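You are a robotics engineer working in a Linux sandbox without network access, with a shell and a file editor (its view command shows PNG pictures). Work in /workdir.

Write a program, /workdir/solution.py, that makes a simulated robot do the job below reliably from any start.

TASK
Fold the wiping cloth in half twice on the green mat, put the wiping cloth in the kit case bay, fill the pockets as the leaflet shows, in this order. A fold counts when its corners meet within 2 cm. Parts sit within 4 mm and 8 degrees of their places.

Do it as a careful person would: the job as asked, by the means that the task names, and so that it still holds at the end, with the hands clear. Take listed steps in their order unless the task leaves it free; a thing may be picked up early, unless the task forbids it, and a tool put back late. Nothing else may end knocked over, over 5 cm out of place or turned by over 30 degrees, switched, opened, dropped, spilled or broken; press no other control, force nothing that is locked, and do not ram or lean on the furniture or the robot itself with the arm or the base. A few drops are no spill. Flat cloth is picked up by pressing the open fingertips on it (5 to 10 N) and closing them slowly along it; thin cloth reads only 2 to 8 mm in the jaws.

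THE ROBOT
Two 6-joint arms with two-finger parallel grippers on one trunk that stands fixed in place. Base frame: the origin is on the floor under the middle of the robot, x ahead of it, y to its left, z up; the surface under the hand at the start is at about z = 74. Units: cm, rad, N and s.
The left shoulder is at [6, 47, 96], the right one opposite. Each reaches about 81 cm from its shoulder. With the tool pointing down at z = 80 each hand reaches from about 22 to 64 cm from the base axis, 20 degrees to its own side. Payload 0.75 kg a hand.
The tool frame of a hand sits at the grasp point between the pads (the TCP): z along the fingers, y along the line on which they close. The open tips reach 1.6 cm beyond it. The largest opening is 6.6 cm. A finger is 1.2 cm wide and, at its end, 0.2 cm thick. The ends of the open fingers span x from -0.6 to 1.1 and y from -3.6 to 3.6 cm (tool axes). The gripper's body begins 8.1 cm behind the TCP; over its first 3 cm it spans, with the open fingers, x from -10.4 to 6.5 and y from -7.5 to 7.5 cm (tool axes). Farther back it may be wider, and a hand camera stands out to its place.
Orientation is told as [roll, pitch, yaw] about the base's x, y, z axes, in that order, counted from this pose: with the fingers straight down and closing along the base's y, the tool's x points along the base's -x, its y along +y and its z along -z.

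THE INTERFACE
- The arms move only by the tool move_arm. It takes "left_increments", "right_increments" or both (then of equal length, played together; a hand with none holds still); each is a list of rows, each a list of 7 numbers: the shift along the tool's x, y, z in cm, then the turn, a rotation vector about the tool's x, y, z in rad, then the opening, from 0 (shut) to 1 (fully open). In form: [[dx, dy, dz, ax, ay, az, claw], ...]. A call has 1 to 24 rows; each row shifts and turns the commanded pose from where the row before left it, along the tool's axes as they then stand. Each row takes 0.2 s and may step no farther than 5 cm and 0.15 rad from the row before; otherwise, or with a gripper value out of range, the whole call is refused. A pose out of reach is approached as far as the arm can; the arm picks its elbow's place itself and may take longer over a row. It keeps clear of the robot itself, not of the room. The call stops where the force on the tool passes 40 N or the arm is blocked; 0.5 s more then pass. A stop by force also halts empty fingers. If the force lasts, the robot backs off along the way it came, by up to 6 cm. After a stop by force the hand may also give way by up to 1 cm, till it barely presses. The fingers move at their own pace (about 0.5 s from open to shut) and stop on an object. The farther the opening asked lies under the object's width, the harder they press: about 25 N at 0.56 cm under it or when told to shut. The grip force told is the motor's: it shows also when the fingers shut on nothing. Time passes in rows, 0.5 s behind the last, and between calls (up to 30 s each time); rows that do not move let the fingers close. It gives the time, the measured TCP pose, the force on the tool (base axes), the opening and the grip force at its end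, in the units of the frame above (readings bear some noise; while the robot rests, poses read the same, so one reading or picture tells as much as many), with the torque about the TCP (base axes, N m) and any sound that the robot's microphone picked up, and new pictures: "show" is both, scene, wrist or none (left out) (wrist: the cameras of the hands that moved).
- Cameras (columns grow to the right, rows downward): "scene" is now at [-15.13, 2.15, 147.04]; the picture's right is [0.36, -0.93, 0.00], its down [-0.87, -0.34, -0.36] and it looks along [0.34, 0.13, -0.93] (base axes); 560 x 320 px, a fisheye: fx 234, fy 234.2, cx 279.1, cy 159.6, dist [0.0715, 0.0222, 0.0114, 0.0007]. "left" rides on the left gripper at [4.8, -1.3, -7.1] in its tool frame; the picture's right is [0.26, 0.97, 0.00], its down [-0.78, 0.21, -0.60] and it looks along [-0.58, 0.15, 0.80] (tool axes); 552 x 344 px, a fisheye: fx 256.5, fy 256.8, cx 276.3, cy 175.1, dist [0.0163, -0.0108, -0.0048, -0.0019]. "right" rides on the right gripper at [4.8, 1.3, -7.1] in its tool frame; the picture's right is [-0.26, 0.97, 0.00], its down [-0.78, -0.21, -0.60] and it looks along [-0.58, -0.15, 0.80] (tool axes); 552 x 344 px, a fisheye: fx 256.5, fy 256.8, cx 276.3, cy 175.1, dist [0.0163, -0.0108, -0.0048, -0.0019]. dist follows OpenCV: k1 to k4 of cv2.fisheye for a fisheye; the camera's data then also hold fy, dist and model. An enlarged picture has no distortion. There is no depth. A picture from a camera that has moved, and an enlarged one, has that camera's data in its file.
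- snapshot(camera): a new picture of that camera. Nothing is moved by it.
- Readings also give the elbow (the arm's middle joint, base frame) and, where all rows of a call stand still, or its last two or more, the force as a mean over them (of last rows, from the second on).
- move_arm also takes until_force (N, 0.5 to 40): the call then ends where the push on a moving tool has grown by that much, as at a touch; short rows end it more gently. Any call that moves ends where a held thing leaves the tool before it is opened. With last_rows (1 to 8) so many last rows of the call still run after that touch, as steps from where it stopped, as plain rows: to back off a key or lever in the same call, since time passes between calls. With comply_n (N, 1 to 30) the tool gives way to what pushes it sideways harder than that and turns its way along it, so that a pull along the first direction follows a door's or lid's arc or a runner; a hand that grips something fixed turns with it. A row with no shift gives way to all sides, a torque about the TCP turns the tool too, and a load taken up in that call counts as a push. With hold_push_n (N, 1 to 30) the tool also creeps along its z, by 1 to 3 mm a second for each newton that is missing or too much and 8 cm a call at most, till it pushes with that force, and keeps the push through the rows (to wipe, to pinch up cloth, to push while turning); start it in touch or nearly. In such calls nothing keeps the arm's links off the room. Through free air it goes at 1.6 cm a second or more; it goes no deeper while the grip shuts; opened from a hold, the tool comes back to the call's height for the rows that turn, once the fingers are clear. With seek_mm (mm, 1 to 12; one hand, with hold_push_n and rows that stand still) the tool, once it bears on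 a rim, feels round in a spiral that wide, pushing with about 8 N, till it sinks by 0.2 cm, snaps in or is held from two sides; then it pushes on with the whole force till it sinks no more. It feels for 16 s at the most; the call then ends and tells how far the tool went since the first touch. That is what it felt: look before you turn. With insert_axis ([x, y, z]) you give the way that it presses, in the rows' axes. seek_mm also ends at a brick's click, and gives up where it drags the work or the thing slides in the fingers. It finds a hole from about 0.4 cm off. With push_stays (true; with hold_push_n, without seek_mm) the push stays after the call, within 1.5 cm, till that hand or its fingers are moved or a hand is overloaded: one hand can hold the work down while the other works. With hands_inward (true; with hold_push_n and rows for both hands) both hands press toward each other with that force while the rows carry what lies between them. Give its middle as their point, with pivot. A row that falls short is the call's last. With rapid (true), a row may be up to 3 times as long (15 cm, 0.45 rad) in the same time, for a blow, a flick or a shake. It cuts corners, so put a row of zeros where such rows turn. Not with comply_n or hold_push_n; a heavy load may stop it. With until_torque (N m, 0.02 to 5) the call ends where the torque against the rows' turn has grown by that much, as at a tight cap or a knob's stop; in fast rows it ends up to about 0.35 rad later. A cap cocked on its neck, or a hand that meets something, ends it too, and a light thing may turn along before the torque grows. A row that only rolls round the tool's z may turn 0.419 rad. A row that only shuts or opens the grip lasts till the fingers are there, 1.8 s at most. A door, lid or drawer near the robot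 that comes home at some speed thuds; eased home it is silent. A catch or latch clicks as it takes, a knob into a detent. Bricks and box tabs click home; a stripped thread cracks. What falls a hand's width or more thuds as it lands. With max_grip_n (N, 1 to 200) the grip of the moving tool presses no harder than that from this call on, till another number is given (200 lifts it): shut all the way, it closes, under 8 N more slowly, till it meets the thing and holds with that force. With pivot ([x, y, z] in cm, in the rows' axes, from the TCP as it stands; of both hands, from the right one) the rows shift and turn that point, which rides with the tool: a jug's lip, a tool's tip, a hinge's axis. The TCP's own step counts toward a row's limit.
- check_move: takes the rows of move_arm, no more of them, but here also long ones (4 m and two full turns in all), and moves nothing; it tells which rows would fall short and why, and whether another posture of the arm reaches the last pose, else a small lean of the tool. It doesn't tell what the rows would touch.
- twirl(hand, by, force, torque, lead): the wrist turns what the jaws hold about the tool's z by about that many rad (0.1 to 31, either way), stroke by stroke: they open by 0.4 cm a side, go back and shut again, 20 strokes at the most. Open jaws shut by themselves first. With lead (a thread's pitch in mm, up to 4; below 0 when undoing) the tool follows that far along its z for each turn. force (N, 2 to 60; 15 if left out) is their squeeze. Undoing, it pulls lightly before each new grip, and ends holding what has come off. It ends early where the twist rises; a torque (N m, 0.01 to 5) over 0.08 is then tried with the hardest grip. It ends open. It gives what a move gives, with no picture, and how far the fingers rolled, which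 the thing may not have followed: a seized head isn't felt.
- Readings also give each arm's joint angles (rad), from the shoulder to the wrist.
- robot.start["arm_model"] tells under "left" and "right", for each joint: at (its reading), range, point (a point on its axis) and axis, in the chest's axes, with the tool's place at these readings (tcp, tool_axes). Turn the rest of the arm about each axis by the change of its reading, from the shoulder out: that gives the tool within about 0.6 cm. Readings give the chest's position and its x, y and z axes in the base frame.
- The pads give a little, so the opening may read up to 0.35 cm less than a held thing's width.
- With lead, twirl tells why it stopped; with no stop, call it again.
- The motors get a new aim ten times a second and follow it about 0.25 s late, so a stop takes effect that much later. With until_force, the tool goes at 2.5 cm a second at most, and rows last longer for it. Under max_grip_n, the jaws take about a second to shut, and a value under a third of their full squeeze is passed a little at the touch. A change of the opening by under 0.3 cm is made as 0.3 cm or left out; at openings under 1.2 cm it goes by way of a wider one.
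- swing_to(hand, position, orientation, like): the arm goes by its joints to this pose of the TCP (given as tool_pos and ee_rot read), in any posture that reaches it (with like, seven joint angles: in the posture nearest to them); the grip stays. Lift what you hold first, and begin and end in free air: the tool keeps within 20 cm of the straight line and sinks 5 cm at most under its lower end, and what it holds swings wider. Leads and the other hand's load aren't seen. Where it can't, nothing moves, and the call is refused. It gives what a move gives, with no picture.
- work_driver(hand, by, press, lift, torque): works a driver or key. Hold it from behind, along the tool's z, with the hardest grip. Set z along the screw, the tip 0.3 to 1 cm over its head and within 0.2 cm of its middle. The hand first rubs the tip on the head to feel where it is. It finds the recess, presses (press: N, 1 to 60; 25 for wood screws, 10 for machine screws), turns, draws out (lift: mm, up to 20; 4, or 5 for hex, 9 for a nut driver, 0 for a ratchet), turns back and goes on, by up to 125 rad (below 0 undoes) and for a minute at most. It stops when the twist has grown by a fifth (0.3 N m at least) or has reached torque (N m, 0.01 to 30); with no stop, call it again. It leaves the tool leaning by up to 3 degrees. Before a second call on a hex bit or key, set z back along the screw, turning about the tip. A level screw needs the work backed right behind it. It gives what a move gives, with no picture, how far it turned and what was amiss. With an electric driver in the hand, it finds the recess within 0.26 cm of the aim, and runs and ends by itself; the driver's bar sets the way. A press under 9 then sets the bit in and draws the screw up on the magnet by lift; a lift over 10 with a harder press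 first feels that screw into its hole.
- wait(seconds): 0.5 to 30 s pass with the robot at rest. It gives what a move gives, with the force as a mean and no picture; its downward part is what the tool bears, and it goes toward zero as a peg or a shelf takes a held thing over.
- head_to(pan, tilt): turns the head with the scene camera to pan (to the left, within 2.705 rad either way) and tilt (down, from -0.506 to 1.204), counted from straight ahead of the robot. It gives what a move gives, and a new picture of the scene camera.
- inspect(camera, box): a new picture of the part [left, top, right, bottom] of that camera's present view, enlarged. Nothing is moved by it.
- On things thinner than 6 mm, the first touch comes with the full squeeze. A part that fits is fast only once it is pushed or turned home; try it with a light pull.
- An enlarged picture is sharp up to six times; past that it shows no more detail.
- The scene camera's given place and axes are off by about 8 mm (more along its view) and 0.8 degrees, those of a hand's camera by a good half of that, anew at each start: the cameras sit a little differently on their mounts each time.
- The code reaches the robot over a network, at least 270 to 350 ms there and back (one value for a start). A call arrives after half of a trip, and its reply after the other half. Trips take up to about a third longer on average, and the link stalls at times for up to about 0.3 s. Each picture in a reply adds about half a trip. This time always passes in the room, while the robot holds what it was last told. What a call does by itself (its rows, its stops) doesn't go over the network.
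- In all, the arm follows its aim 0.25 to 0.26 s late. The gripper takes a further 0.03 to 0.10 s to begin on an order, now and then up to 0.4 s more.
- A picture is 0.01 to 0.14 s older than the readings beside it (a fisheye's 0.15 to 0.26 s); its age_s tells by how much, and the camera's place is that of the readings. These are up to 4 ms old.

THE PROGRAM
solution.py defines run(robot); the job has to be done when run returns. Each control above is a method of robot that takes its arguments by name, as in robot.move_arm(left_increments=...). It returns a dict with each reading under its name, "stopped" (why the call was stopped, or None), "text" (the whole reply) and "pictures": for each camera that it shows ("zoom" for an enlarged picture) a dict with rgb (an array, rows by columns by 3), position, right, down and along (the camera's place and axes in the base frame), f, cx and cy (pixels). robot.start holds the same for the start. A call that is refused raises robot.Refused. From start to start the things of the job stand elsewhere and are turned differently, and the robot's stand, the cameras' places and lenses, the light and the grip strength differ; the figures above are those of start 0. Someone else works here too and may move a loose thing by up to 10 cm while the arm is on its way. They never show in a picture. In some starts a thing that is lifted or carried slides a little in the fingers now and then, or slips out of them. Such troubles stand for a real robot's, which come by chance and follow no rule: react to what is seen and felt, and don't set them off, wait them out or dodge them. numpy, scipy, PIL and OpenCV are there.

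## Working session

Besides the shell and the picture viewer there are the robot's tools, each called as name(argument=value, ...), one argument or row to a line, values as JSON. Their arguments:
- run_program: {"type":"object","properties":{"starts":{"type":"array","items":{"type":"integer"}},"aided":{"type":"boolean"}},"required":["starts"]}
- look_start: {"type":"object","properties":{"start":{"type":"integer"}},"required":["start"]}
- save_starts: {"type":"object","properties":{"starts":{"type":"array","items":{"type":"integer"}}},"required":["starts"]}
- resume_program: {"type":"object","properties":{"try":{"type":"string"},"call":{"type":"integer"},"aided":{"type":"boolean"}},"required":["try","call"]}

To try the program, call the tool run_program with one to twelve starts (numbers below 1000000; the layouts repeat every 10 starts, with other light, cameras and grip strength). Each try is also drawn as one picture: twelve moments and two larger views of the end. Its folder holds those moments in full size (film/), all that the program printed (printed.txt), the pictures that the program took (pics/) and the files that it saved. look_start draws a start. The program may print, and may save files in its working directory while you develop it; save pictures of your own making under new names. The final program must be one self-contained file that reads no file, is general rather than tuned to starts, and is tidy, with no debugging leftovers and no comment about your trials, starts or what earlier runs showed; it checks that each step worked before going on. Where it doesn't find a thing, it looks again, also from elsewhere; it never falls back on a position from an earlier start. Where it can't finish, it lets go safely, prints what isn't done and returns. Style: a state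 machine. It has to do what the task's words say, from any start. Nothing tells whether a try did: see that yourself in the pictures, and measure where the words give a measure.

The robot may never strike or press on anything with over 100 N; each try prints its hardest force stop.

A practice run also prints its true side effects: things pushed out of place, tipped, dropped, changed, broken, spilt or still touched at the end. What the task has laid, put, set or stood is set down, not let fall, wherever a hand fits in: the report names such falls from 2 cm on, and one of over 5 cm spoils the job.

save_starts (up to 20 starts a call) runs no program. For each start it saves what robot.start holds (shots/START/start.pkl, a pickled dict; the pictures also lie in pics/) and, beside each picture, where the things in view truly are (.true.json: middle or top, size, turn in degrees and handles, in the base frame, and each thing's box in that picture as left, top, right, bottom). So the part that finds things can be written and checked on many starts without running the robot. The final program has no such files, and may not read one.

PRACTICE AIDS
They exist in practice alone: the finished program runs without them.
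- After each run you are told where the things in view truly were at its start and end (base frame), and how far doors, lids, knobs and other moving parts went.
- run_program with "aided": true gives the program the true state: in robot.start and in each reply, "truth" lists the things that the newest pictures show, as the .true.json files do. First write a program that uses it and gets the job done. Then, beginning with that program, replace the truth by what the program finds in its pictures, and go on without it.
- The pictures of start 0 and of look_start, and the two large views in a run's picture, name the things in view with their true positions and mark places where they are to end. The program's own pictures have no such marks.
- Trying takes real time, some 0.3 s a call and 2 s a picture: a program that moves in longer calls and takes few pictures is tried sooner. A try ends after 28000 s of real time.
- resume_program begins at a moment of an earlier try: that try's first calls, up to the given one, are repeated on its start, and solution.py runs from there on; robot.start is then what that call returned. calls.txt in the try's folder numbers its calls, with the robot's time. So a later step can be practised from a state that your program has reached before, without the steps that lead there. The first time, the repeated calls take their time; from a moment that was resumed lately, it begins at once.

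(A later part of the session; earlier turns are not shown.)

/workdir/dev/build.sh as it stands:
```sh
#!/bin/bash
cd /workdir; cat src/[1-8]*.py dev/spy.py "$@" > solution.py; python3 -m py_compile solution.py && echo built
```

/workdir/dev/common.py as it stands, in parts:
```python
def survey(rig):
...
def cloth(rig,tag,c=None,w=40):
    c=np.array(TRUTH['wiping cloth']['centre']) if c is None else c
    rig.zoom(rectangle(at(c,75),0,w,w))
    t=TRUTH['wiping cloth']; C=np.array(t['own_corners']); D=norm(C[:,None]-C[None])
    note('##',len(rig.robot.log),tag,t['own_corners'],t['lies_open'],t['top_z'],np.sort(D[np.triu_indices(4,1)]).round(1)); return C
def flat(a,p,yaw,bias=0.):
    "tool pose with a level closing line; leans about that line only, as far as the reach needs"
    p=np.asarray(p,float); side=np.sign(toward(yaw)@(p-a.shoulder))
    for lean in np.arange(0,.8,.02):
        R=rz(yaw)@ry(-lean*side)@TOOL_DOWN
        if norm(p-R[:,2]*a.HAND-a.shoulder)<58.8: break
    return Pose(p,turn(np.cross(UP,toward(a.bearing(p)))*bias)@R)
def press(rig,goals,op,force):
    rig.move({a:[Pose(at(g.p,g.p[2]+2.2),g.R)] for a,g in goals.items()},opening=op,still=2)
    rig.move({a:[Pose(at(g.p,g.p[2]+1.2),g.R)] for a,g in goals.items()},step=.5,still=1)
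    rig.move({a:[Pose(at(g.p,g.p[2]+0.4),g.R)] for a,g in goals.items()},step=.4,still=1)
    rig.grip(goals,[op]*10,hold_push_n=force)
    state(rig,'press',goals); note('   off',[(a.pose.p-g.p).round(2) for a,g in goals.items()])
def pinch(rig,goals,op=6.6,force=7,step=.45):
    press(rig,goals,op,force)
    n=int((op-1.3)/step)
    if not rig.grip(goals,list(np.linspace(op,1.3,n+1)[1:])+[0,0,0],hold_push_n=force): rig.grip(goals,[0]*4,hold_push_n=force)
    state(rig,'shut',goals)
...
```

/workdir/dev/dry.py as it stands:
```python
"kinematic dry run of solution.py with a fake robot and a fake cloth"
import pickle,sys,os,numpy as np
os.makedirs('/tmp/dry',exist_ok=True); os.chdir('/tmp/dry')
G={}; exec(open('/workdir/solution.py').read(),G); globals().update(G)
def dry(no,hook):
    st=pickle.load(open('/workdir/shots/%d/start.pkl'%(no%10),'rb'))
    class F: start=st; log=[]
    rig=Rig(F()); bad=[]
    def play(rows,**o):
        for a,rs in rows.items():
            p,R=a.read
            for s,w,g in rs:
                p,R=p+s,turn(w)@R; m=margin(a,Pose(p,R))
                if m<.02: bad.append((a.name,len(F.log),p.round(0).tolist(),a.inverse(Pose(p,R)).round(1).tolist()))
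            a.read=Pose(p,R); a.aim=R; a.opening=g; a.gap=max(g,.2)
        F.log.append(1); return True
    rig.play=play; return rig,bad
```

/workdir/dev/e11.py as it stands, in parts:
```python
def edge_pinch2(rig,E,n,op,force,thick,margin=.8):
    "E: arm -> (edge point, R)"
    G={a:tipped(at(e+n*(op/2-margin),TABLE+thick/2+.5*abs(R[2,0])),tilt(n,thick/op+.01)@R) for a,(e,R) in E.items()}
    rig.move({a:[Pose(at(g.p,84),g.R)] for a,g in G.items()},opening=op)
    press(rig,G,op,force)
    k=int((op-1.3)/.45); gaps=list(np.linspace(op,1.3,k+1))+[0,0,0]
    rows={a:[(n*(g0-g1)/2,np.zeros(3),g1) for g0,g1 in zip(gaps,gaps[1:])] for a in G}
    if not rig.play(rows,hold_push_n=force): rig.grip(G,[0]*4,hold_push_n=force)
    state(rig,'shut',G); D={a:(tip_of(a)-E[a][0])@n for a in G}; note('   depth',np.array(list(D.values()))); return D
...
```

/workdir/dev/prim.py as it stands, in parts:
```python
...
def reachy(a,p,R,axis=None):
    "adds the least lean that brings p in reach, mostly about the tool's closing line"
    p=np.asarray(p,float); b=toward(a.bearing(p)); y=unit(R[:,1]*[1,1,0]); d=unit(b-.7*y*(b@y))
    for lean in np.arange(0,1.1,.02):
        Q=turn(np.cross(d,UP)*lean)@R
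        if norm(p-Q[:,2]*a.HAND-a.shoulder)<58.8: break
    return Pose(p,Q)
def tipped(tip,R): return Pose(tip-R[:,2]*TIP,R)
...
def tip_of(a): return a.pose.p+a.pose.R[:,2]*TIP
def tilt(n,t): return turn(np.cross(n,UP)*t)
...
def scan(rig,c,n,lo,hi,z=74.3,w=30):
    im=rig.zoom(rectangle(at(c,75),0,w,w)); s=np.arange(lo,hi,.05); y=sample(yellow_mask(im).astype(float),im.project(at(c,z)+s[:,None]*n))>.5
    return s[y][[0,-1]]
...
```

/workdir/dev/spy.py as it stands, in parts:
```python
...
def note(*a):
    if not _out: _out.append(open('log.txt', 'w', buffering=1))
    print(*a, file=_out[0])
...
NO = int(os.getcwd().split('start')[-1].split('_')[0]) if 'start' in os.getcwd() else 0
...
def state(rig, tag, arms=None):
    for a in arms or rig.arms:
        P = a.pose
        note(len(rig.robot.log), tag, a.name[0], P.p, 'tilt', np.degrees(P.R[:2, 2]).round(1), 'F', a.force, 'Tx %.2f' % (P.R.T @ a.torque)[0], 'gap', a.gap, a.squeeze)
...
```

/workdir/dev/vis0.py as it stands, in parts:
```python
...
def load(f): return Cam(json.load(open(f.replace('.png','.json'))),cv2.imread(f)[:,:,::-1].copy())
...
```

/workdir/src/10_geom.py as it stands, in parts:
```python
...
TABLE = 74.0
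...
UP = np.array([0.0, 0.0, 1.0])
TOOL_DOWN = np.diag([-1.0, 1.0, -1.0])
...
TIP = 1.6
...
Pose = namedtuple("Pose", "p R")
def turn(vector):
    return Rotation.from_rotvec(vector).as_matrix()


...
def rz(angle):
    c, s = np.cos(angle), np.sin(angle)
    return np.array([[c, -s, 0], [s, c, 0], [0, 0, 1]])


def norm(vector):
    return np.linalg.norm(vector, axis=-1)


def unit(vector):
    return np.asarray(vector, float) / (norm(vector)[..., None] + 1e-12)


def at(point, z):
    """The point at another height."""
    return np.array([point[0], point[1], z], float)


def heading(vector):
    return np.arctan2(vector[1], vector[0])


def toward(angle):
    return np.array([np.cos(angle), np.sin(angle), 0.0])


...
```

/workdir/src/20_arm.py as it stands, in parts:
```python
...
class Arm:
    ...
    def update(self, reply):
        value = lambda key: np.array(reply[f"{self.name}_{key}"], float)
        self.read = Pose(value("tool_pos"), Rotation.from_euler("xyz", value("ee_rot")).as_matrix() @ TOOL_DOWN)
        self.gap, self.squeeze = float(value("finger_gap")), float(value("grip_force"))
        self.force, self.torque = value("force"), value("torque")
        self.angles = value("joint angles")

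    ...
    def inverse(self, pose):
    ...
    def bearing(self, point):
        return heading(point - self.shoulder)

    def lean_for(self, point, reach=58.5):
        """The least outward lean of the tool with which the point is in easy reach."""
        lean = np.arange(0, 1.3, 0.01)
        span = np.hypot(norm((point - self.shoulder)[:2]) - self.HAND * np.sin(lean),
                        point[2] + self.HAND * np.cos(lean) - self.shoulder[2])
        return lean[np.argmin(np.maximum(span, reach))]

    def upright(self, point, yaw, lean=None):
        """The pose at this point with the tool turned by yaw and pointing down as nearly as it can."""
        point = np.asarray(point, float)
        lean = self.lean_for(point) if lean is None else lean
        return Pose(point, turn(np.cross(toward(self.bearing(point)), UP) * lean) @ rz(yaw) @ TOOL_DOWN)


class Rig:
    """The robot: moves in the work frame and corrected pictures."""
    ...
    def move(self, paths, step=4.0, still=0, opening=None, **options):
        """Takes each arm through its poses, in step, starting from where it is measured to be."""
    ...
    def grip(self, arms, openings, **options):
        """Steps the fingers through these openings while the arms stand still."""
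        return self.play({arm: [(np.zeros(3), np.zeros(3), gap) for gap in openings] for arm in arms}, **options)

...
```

View /workdir/view/a.png

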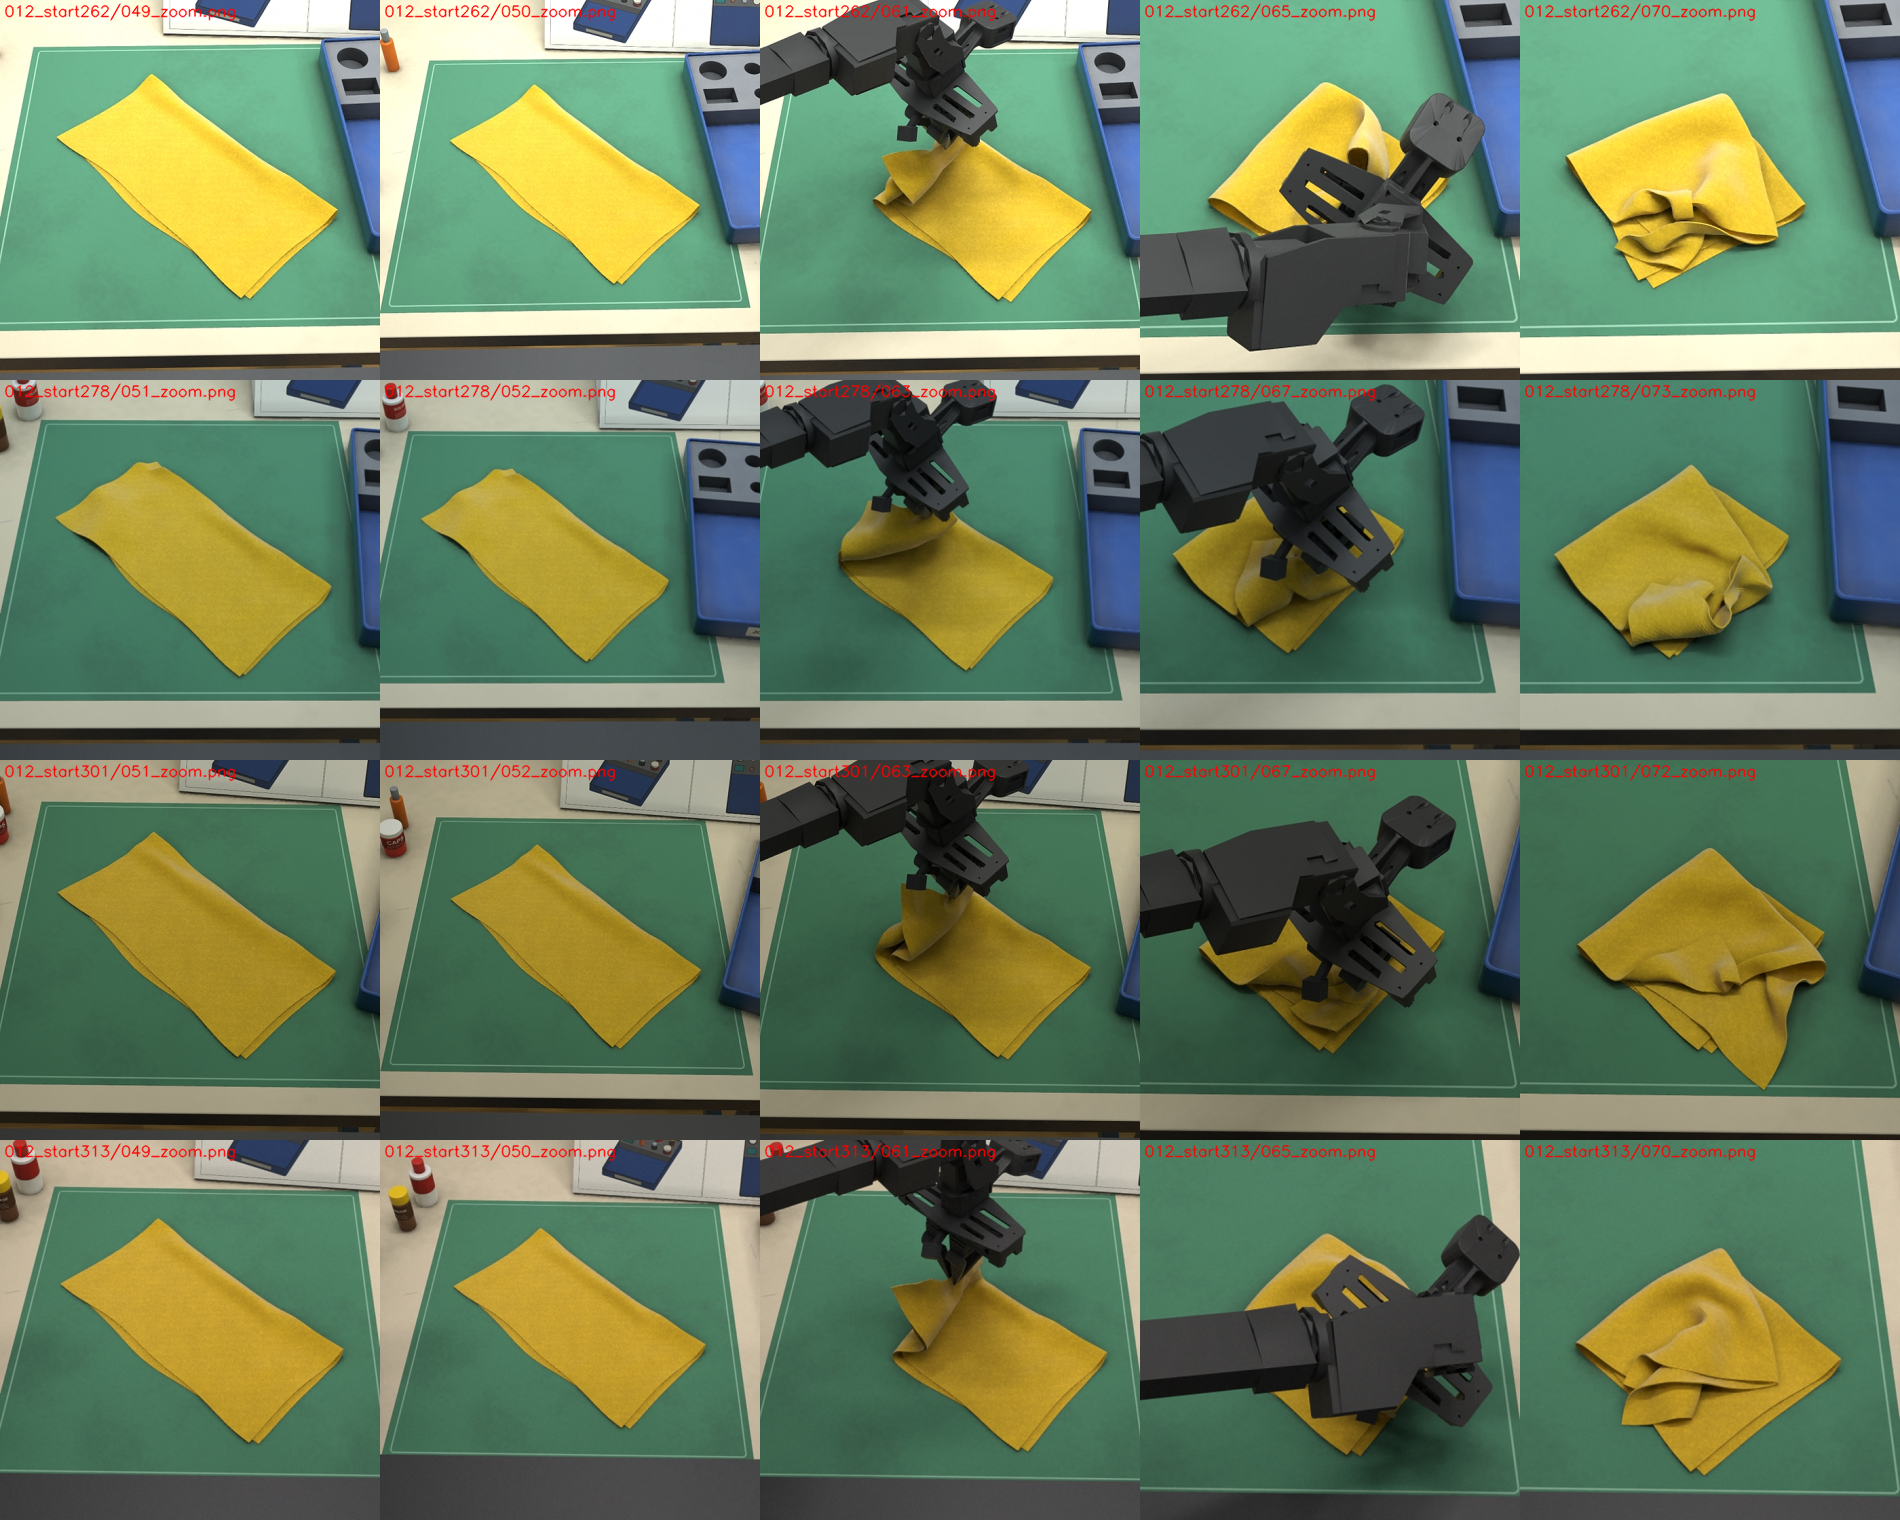

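```bash
cd /workdir; cat > dev/prim2.py <<'E'
def park(rig,arms=None):
    rig.move({a:[a.upright([34,33*a.side,98],-.8*a.side)] for a in arms or rig.arms})
def m1(rig,mat,op=4.3,force=6):
    L,R=rig.arms
    C=cloth(rig,'start'); C[:,2]=75.8
    M={L:(C[0]+C[3])/2,R:(C[1]+C[2])/2}; u=unit(M[L]-M[R]); d=np.cross(u,UP); yaw={a:heading(d)-1.571*a.side for a in rig.arms}
    P={a:flat(a,M[a]-u*a.side*2.0-d*.15,yaw[a],.008) for a in M}
    rig.move({a:[Pose(at(g.p,84),g.R)] for a,g in P.items()},opening=op)
    pinch(rig,P,op,force,.6)
    m=np.mean([g.p for g in P.values()],0); off={a:(P[a].p-m)*[1,1,0]*.99 for a in P}; yaw_to=-1.571-heading(d)
    def pose(p,h,t=1): return {a:reachy(a,at(p+rz(yaw_to*t)@off[a],75.8+h),rz(yaw_to*t+yaw[a])@TOOL_DOWN) for a in P}
    def path(*ps): return {a:[p[a] for p in ps] for a in P}
    H=16.2-op/2; d=toward(1.571); end=np.array([max(41.7,mat[0]-5.8),7.5,0])
    rig.move(path(pose(m,5,0)),step=1.5,still=1); state(rig,'LIFT',P)
    if min(a.gap for a in P)<.1: return False
    s=end-d*(H+4)
    rig.move(path(pose(m,H+4,0)),step=2)
    rig.move(path(*[pose(m+(s-m)*t,H+4,t) for t in np.linspace(0,1,7)]),step=2,still=3); state(rig,'hang',P)
    rig.move(path(pose(end-d*(H+3),H+.8),pose(end-d*(H-2),H-2.5),pose(end-d*(H/2),H/2),pose(end-d*2,2.5),pose(end,1.0)),step=1.2,still=1); state(rig,'laid',P)
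    rig.grip(P,[1.5,1.5])
    rig.move(path(pose(end+d*2.5,1.2),pose(end+d*3,9)),step=1.5)
    rig.move({L:[L.upright([45,33,98],-2.2),L.upright([34,33,98],-.8)],R:[R.upright([30,-15,98],.4),R.upright([34,-33,98],.8)]})
    return True
def drag(rig,a,p,by,force=4,z=74.3,yaw=None):
    yaw=a.bearing(p) if yaw is None else yaw
    lean=max(a.lean_for(at(p,z+TIP)),a.lean_for(at(p+by,z+TIP))); R=a.upright(at(p,z+TIP),yaw,lean+.05*(lean>0)).R
    g=tipped(at(p,z),R)
    rig.move({a:[Pose(g.p+UP*7,R)]},opening=0)
    rig.move({a:[Pose(g.p+UP*2,R)]},step=2,still=1)
    rig.move({a:[Pose(g.p+UP*.6,R)]},step=.5,still=1)
    rig.grip([a],[0]*6,hold_push_n=force); p0=tip_of(a); state(rig,'touch',[a])
    k=int(norm(by)/.4)+1
    rig.play({a:[(by/k,np.zeros(3),0)]*k+[(by*0,np.zeros(3),0)]*2},hold_push_n=force); state(rig,'dragged',[a])
    note('   DRAG want',by[:2],'did',(tip_of(a)-p0)[:2])
    rig.move({a:[Pose(a.pose.p+UP*8,R)]},step=2)
def edge_pinch2(rig,E,n,op,force,thick,margin=.8):
    "E: arm -> (edge point, R)"
    G={a:tipped(at(e+n*(op/2-margin),TABLE+thick/2+.5*abs(R[2,0])),tilt(n,thick/op+.01)@R) for a,(e,R) in E.items()}
    rig.move({a:[Pose(at(g.p,84),g.R)] for a,g in G.items()},opening=op)
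    press(rig,G,op,force)
    k=int((op-1.3)/.45); gaps=list(np.linspace(op,1.3,k+1))+[0,0,0]
    rows={a:[(n*(g0-g1)/2,np.zeros(3),g1) for g0,g1 in zip(gaps,gaps[1:])] for a in G}
    if not rig.play(rows,hold_push_n=force): rig.grip(G,[0]*4,hold_push_n=force)
    state(rig,'shut',G); D={a:(tip_of(a)-E[a][0])@n for a in G}; note('   depth',np.array(list(D.values()))); return D
def sideways(a,p,n,least):
    "closing line along n, leaning outward about it as far as the reach needs"
    out=np.cross(n,UP); out=out*np.sign(out[1])*a.side; yaw=heading(-out)
    for lean in np.arange(least,.9,.02):
        R=tilt(-out,lean)@rz(yaw)@TOOL_DOWN
        if norm(at(p,74.3)-R[:,2]*(a.HAND+TIP)-a.shoulder)<59: break
    return R
E
cat > dev/e12.py <<'E'
def main(robot):
    rig=Rig(robot); mat=survey(rig); L,R=rig.arms; v=NO//10%10
    high,sweep=[(6,0),(9,0),(6,1),(9,1)][v%4]; force=[3,6][NO//100%2]; note('VAR',high,sweep,force)
    rig.move({a:[a.upright([34,33*a.side,98],-1.57*a.side)] for a in rig.arms})
    if not m1(rig,mat): return
    c=np.array([42,1,74.]); C=cloth(rig,'fold1',c,44); note('MISS1',(C[0]-C[3])[:2],(C[1]-C[2])[:2])
    for k in range(4):
        top,low,oth=max([(3,0,2),(2,1,3)],key=lambda t:norm((C[t[1]]-C[t[0]])[:2])); by=(C[low]-C[top])*[1,1,0]
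        if norm(by)<.7: break
        u=unit((C[oth]-C[top])*[1,1,0]); w=np.cross(u,UP); w*=np.sign(w[1])
        p=C[top]+u*(2.2+max(0,-by@u))+w*(2.2 if by@w<.3 else 6+by@w)
        drag(rig,R,p,by,force); park(rig,[R]); C=cloth(rig,'fix1',c,44); note('MISS1',(C[0]-C[3])[:2],(C[1]-C[2])[:2])
    e=(C[0]+C[3])/2; f=(C[1]+C[2])/2; n=unit((f-e)*[1,1,0]); d=np.cross(n,UP)
    e=e+n*min((C[0]-e)@n,(C[3]-e)@n)
    lo,hi=scan(rig,e+n*4,d,-4,22,w=44); l2,h2=scan(rig,e+d*(hi-2),n,-4,4,w=44); l3,h3=scan(rig,f+d*(hi-2),n,-4,4,w=44); note('edges',lo,hi,l2,h3)
    E={R:e+d*(max((C[0]-e)@d,(C[3]-e)@d)+1.9),L:e+d*(hi-2.1)+n*l2}; F={R:f+d*1.9,L:f+d*(hi-2.1)+n*h3}; op=4.8
    Rs={a:sideways(a,E[a]+n*1.6,n,.55) for a in E}
    D=edge_pinch2(rig,{a:(E[a],Rs[a]) for a in E},n,op,7,.3)
    T={a:at(tip_of(a),74.4) for a in E}; G={a:at(F[a]-n*D[a],74.4) for a in E}
    def pose(t,h,fwd=0,lean=0): return {a:tipped(T[a]+(G[a]-T[a])*t+UP*h+n*fwd,tilt(n,lean)@Rs[a]) for a in E}
    def path(*ps): return {a:[p[a] for p in ps] for a in E}
    rig.move(path(pose(.03,3)),step=1.5,still=1); state(rig,'LIFT')
    if min(a.gap for a in E)<.08: return
    rig.move(path(pose(.2,high*.8),pose(.5,high)),step=1.5); cloth(rig,'up2',c,44)
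    rig.move(path(pose(.78,high*.8),pose(.96,3.5)),step=1.5,still=1)
    rig.move(path(pose(1,2.2)),step=.7,still=1); rig.move(path(pose(1,1.4)),step=.5,still=1); state(rig,'laid'); cloth(rig,'laid2',c-[8,0,0],30)
    if sweep:
        rig.play({a:[(n*g/2,np.zeros(3),o) for g,o in ((1.4,1.4),(1,2.4),(0,2.4))] for a in E})
        rig.move(path(pose(1,1.2,3,.1),pose(1,1.2,6,.35),pose(1,9,4,.35)),step=1)
    else:
        rig.grip(E,[1.4,2.4,3.4,4.4,4.4])
        rig.move(path(pose(1,9)),step=1.2)
    rig.move({a:[a.upright([32,20*a.side,96],-1.3*a.side),a.upright([34,33*a.side,98],-.8*a.side)] for a in E})
    C=cloth(rig,'fold2',c-[8,0,0],28); note('MISS2',(C-f)[:,:2].round(1).tolist())
E
dev/build.sh dev/common.py dev/prim.py dev/prim2.py dev/e12.py
cat > /tmp/k.py <<'E'
exec(open('/workdir/dev/dry.py').read())
import json,glob
for no in (0,1,3,5,9):
    T={t['name']:t for t in (lambda j:j if isinstance(j,list) else j['things'])(json.load(open(glob.glob('/workdir/shots/%d/pics/*scene*.true.json'%no)[0])))}
    rig,bad=dry(no,None); G['TRUTH'].update(T); G['Rig']=lambda r:rig; G['note']=lambda *a:None
    mat=np.array(T['green mat']['top']); G['survey']=lambda r:mat
    x=max(41.7,mat[0]-5.8)
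    f1=np.array([[x+16,-7,74.1],[x-16,-7,74.1],[x-16,-6,74.1],[x+16,-5,74.1]])
    G['cloth']=lambda rig,tag,*a:np.array(T['wiping cloth']['own_corners']) if tag=='start' else f1.copy()
    G['scan']=lambda rig,c,n,lo,hi,**k:(0,16) if hi==22 else (0,0)
    for G['NO'] in (0,20):
        G['main'](None); seen=set()
        for b in bad:
            if b[:2] not in seen: print(no,G['NO'],b); seen.add(b[:2])
        bad.clear()
E
python3 /tmp/k.py
```

```text
built
0 0 ('left', 9, [57.0, -7.0, 94.0], [-1.0, 1.2, 0.3, 0.8, 0.9, 1.8])
0 0 ('left', 10, [57.0, -10.0, 93.0], [-1.0, 1.3, 0.2, 0.8, 0.9, 1.9])
0 0 ('right', 43, [57.0, -4.0, 81.0], [0.5, 1.2, 0.6, 0.8, 1.1, -1.3])
0 0 ('right', 44, [57.0, -4.0, 77.0], [0.5, 1.3, 0.5, 0.8, 1.1, -1.4])
0 0 ('right', 45, [57.0, -4.0, 77.0], [0.5, 1.3, 0.5, 0.8, 1.1, -1.4])
0 0 ('left', 45, [57.0, 9.0, 76.0], [-0.5, 1.2, 0.6, -0.6, 1.1, 1.2])
0 0 ('right', 46, [57.0, -4.0, 76.0], [0.5, 1.3, 0.5, 0.8, 1.1, -1.4])
0 0 ('left', 46, [57.0, 9.0, 76.0], [-0.5, 1.2, 0.6, -0.6, 1.1, 1.2])
0 0 ('right', 47, [57.0, -4.0, 76.0], [0.5, 1.3, 0.6, 0.9, 1.1, -1.4])
0 20 ('left', 65, [57.0, -7.0, 94.0], [-1.0, 1.2, 0.3, 0.8, 0.9, 1.8])
0 20 ('left', 66, [57.0, -10.0, 93.0], [-1.0, 1.3, 0.2, 0.8, 0.9, 1.9])
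0 20 ('right', 99, [57.0, -4.0, 81.0], [0.5, 1.2, 0.6, 0.8, 1.1, -1.3])
0 20 ('right', 100, [57.0, -4.0, 77.0], [0.5, 1.3, 0.5, 0.8, 1.1, -1.4])
0 20 ('right', 101, [57.0, -4.0, 77.0], [0.5, 1.3, 0.5, 0.8, 1.1, -1.4])
0 20 ('left', 101, [57.0, 9.0, 76.0], [-0.5, 1.2, 0.6, -0.6, 1.1, 1.2])
0 20 ('right', 102, [57.0, -4.0, 76.0], [0.5, 1.3, 0.5, 0.8, 1.1, -1.4])
0 20 ('left', 102, [57.0, 9.0, 76.0], [-0.5, 1.2, 0.6, -0.6, 1.1, 1.2])
0 20 ('right', 103, [57.0, -4.0, 76.0], [0.5, 1.3, 0.6, 0.9, 1.1, -1.4])
1 0 ('left', 9, [57.0, -7.0, 94.0], [-1.0, 1.1, 0.4, 0.9, 0.8, 1.6])
1 0 ('left', 10, [57.0, -10.0, 93.0], [-1.0, 1.3, 0.2, 0.8, 0.9, 1.9])
1 0 ('right', 43, [57.0, -4.0, 81.0], [0.5, 1.2, 0.6, 0.8, 1.1, -1.3])
1 0 ('right', 44, [57.0, -4.0, 77.0], [0.5, 1.3, 0.5, 0.8, 1.1, -1.4])
1 0 ('right', 45, [57.0, -4.0, 77.0], [0.5, 1.3, 0.5, 0.8, 1.1, -1.4])
1 0 ('left', 45, [57.0, 9.0, 76.0], [-0.5, 1.2, 0.6, -0.6, 1.1, 1.2])
1 0 ('right', 46, [57.0, -4.0, 76.0], [0.5, 1.3, 0.5, 0.8, 1.1, -1.4])
1 0 ('left', 46, [57.0, 9.0, 76.0], [-0.5, 1.2, 0.6, -0.6, 1.1, 1.2])
1 0 ('right', 47, [57.0, -4.0, 76.0], [0.5, 1.3, 0.6, 0.9, 1.1, -1.4])
1 20 ('left', 65, [57.0, -7.0, 94.0], [-1.0, 1.1, 0.4, 0.9, 0.8, 1.6])
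1 20 ('left', 66, [57.0, -10.0, 93.0], [-1.0, 1.3, 0.2, 0.8, 0.9, 1.9])
1 20 ('right', 99, [57.0, -4.0, 81.0], [0.5, 1.2, 0.6, 0.8, 1.1, -1.3])
1 20 ('right', 100, [57.0, -4.0, 77.0], [0.5, 1.3, 0.5, 0.8, 1.1, -1.4])
1 20 ('right', 101, [57.0, -4.0, 77.0], [0.5, 1.3, 0.5, 0.8, 1.1, -1.4])
1 20 ('left', 101, [57.0, 9.0, 76.0], [-0.5, 1.2, 0.6, -0.6, 1.1, 1.2])
1 20 ('right', 102, [57.0, -4.0, 76.0], [0.5, 1.3, 0.5, 0.8, 1.1, -1.4])
1 20 ('left', 102, [57.0, 9.0, 76.0], [-0.5, 1.2, 0.6, -0.6, 1.1, 1.2])
1 20 ('right', 103, [57.0, -4.0, 76.0], [0.5, 1.3, 0.6, 0.9, 1.1, -1.4])
3 0 ('left', 9, [55.0, -7.0, 94.0], [-1.0, 1.1, 0.4, 0.8, 0.9, 1.7])
3 0 ('left', 10, [56.0, -10.0, 93.0], [-1.0, 1.3, 0.2, 0.8, 0.9, 1.9])
3 0 ('right', 43, [56.0, -4.0, 81.0], [0.5, 1.2, 0.5, 0.7, 1.2, -1.2])
3 0 ('right', 44, [56.0, -4.0, 78.0], [0.5, 1.3, 0.5, 0.7, 1.2, -1.2])
3 0 ('right', 45, [56.0, -4.0, 77.0], [0.5, 1.3, 0.5, 0.7, 1.1, -1.2])
3 0 ('right', 46, [56.0, -4.0, 76.0], [0.5, 1.3, 0.5, 0.7, 1.1, -1.2])
3 0 ('right', 47, [56.0, -4.0, 76.0], [0.5, 1.3, 0.5, 0.7, 1.1, -1.3])
3 20 ('left', 65, [55.0, -7.0, 94.0], [-1.0, 1.1, 0.4, 0.8, 0.9, 1.7])
3 20 ('left', 66, [56.0, -10.0, 93.0], [-1.0, 1.3, 0.2, 0.8, 0.9, 1.9])
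3 20 ('right', 99, [56.0, -4.0, 81.0], [0.5, 1.2, 0.5, 0.7, 1.2, -1.2])
3 20 ('right', 100, [56.0, -4.0, 78.0], [0.5, 1.3, 0.5, 0.7, 1.2, -1.2])
3 20 ('right', 101, [56.0, -4.0, 77.0], [0.5, 1.3, 0.5, 0.7, 1.1, -1.2])
3 20 ('right', 102, [56.0, -4.0, 76.0], [0.5, 1.3, 0.5, 0.7, 1.1, -1.2])
3 20 ('right', 103, [56.0, -4.0, 76.0], [0.5, 1.3, 0.5, 0.7, 1.1, -1.3])
5 0 ('left', 9, [57.0, -7.0, 94.0], [-1.0, 1.3, 0.2, 0.8, 0.9, 1.8])
5 0 ('left', 10, [57.0, -10.0, 93.0], [-1.0, 1.3, 0.2, 0.8, 0.9, 1.9])
5 0 ('right', 43, [57.0, -4.0, 81.0], [0.5, 1.2, 0.6, 0.8, 1.1, -1.3])
5 0 ('right', 44, [57.0, -4.0, 77.0], [0.5, 1.3, 0.5, 0.8, 1.1, -1.4])
5 0 ('right', 45, [57.0, -4.0, 77.0], [0.5, 1.3, 0.5, 0.8, 1.1, -1.4])
5 0 ('left', 45, [57.0, 9.0, 76.0], [-0.5, 1.2, 0.6, -0.6, 1.1, 1.2])
5 0 ('right', 46, [57.0, -4.0, 76.0], [0.5, 1.3, 0.5, 0.8, 1.1, -1.4])
5 0 ('left', 46, [57.0, 9.0, 76.0], [-0.5, 1.2, 0.6, -0.6, 1.1, 1.2])
5 0 ('right', 47, [57.0, -4.0, 76.0], [0.5, 1.3, 0.6, 0.9, 1.1, -1.4])
5 20 ('left', 65, [57.0, -7.0, 94.0], [-1.0, 1.3, 0.2, 0.8, 0.9, 1.8])
5 20 ('left', 66, [57.0, -10.0, 93.0], [-1.0, 1.3, 0.2, 0.8, 0.9, 1.9])
5 20 ('right', 99, [57.0, -4.0, 81.0], [0.5, 1.2, 0.6, 0.8, 1.1, -1.3])
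5 20 ('right', 100, [57.0, -4.0, 77.0], [0.5, 1.3, 0.5, 0.8, 1.1, -1.4])
5 20 ('right', 101, [57.0, -4.0, 77.0], [0.5, 1.3, 0.5, 0.8, 1.1, -1.4])
5 20 ('left', 101, [57.0, 9.0, 76.0], [-0.5, 1.2, 0.6, -0.6, 1.1, 1.2])
5 20 ('right', 102, [57.0, -4.0, 76.0], [0.5, 1.3, 0.5, 0.8, 1.1, -1.4])
5 20 ('left', 102, [57.0, 9.0, 76.0], [-0.5, 1.2, 0.6, -0.6, 1.1, 1.2])
5 20 ('right', 103, [57.0, -4.0, 76.0], [0.5, 1.3, 0.6, 0.9, 1.1, -1.4])
9 0 ('left', 9, [57.0, -7.0, 94.0], [-1.0, 1.2, 0.4, 0.9, 0.8, 1.7])
9 0 ('left', 10, [57.0, -10.0, 93.0], [-1.0, 1.3, 0.2, 0.8, 0.9, 1.9])
9 0 ('right', 43, [57.0, -4.0, 81.0], [0.5, 1.2, 0.6, 0.8, 1.1, -1.3])
9 0 ('right', 44, [57.0, -4.0, 77.0], [0.5, 1.3, 0.5, 0.8, 1.1, -1.4])
9 0 ('right', 45, [57.0, -4.0, 77.0], [0.5, 1.3, 0.5, 0.8, 1.1, -1.4])
9 0 ('left', 45, [57.0, 9.0, 76.0], [-0.5, 1.2, 0.6, -0.6, 1.1, 1.2])
9 0 ('right', 46, [57.0, -4.0, 76.0], [0.5, 1.3, 0.5, 0.8, 1.1, -1.4])
9 0 ('left', 46, [57.0, 9.0, 76.0], [-0.5, 1.2, 0.6, -0.6, 1.1, 1.2])
9 0 ('right', 47, [57.0, -4.0, 76.0], [0.5, 1.3, 0.6, 0.9, 1.1, -1.4])
9 20 ('left', 65, [57.0, -7.0, 94.0], [-1.0, 1.2, 0.4, 0.9, 0.8, 1.7])
9 20 ('left', 66, [57.0, -10.0, 93.0], [-1.0, 1.3, 0.2, 0.8, 0.9, 1.9])
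9 20 ('right', 99, [57.0, -4.0, 81.0], [0.5, 1.2, 0.6, 0.8, 1.1, -1.3])
9 20 ('right', 100, [57.0, -4.0, 77.0], [0.5, 1.3, 0.5, 0.8, 1.1, -1.4])
9 20 ('right', 101, [57.0, -4.0, 77.0], [0.5, 1.3, 0.5, 0.8, 1.1, -1.4])
9 20 ('left', 101, [57.0, 9.0, 76.0], [-0.5, 1.2, 0.6, -0.6, 1.1, 1.2])
9 20 ('right', 102, [57.0, -4.0, 76.0], [0.5, 1.3, 0.5, 0.8, 1.1, -1.4])
9 20 ('left', 102, [57.0, 9.0, 76.0], [-0.5, 1.2, 0.6, -0.6, 1.1, 1.2])
9 20 ('right', 103, [57.0, -4.0, 76.0], [0.5, 1.3, 0.6, 0.9, 1.1, -1.4])
```

```bash
cd /workdir; cat >> dev/prim2.py <<'E'
def reachy(a,p,R,axis=None):
    p=np.asarray(p,float); b=toward(a.bearing(p)); y=unit(R[:,1]*[1,1,0]); d=unit(b-.5*y*(b@y))
    for lean in np.arange(0,1.3,.02):
        Q=turn(np.cross(d,UP)*lean)@R
        if easy(a,Pose(p,Q)): break
    return Pose(p,Q)
def easy(a,g): return norm(g.p-g.R[:,2]*a.HAND-a.shoulder)<59 and a.inverse(g)[1]<1.16
def sideways(a,p,n,least):
    "closing line along n, leaning outward about it as far as the reach needs"
    out=np.cross(n,UP); out=out*np.sign(out[1])*a.side; yaw=heading(-out)
    for lean in np.arange(least,.9,.02):
        R=tilt(-out,lean)@rz(yaw)@TOOL_DOWN
        if easy(a,tipped(at(p,74.3),R)): break
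    return R
def edge_pinch2(rig,E,op,force,thick,margin=.9):
    "E: arm -> (edge point, inward direction, R)"
    G={a:tipped(at(e+n*(op/2-margin),TABLE+thick/2+.5*abs(R[2,0])),tilt(n,thick/op+.01)@R) for a,(e,n,R) in E.items()}
    rig.move({a:[Pose(at(g.p,84),g.R)] for a,g in G.items()},opening=op)
    press(rig,G,op,force)
    k=int((op-1.3)/.45); gaps=list(np.linspace(op,1.3,k+1))+[0,0,0]
    rows={a:[(E[a][1]*(g0-g1)/2,np.zeros(3),g1) for g0,g1 in zip(gaps,gaps[1:])] for a in G}
    if not rig.play(rows,hold_push_n=force): rig.grip(G,[0]*4,hold_push_n=force)
    state(rig,'shut',G); note('   depth',np.array([(tip_of(a)-E[a][0])@E[a][1] for a in G]))
E
python3 - <<'E'
s=open('/workdir/dev/e12.py').read()
a=s.index("    E={R:e+d*"); b=s.index("    def pose(t,h")
s=s[:a]+'''    E={R:e+d*(max((C[0]-e)@d,(C[3]-e)@d)+1.2),L:e+d*(hi-1.4)+n*l2}; F={R:f+d*1.2,L:f+d*(hi-1.4)+n*h3}; op=4.8
    N={a:rz(.42*a.side)@n for a in E}; Rs={a:sideways(a,E[a]+N[a]*1.6,N[a],.6) for a in E}; note('lean',[np.arccos(-r[2,2]) for r in Rs.values()])
    edge_pinch2(rig,{a:(E[a],N[a],Rs[a]) for a in E},op,7,.3)
    T={a:at(tip_of(a),74.4) for a in E}; G={a:at(F[a]-n*((T[a]-E[a])@n)+d*((T[a]-E[a])@d),74.4) for a in E}
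'''+s[b:]
s=s.replace("def pose(t,h,fwd=0,lean=0): return {a:tipped(T[a]+(G[a]-T[a])*t+UP*h+n*fwd,tilt(n,lean)@Rs[a]) for a in E}",
"def pose(t,h,fwd=0,lean=0): return {a:tipped(T[a]+(G[a]-T[a])*t+UP*h+n*fwd,tilt(n,lean)@rz(-.42*a.side*t*1.3)@Rs[a]) for a in E}")
open('/workdir/dev/e12.py','w').write(s)
s=open('/workdir/dev/prim2.py').read()
s=s.replace("-5.8),7.5,0]","-5.8),8.5,0]").replace("s=end-d*(H+4)","s=end-d*(H+3.2)")
open('/workdir/dev/prim2.py','w').write(s)
E
dev/build.sh dev/common.py dev/prim.py dev/prim2.py dev/e12.py; sed -i "s/G\['note'\]=lambda \*a:None/G['note']=lambda *a:a[0]=='lean' and print(a)/" /tmp/k.py; python3 /tmp/k.py
```

```text
built
('lean', [np.float64(0.5999999999999814), np.float64(0.5999999999999814)])
('lean', [np.float64(0.5999999999999814), np.float64(0.5999999999999814)])
('lean', [np.float64(0.5999999999999814), np.float64(0.5999999999999814)])
('lean', [np.float64(0.5999999999999814), np.float64(0.5999999999999814)])
('lean', [np.float64(0.5999999999999814), np.float64(0.5999999999999814)])
('lean', [np.float64(0.5999999999999814), np.float64(0.5999999999999814)])
('lean', [np.float64(0.5999999999999814), np.float64(0.5999999999999814)])
('lean', [np.float64(0.5999999999999814), np.float64(0.5999999999999814)])
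('lean', [np.float64(0.5999999999999814), np.float64(0.5999999999999814)])
('lean', [np.float64(0.5999999999999814), np.float64(0.5999999999999814)])
```

```bash
cd /workdir; sed -i 's/a.side\*t\*1.3/a.side*t*2/' dev/e12.py; dev/build.sh dev/common.py dev/prim.py dev/prim2.py dev/e12.py; python3 /tmp/k.py | grep -v lean
```

```text
built
```

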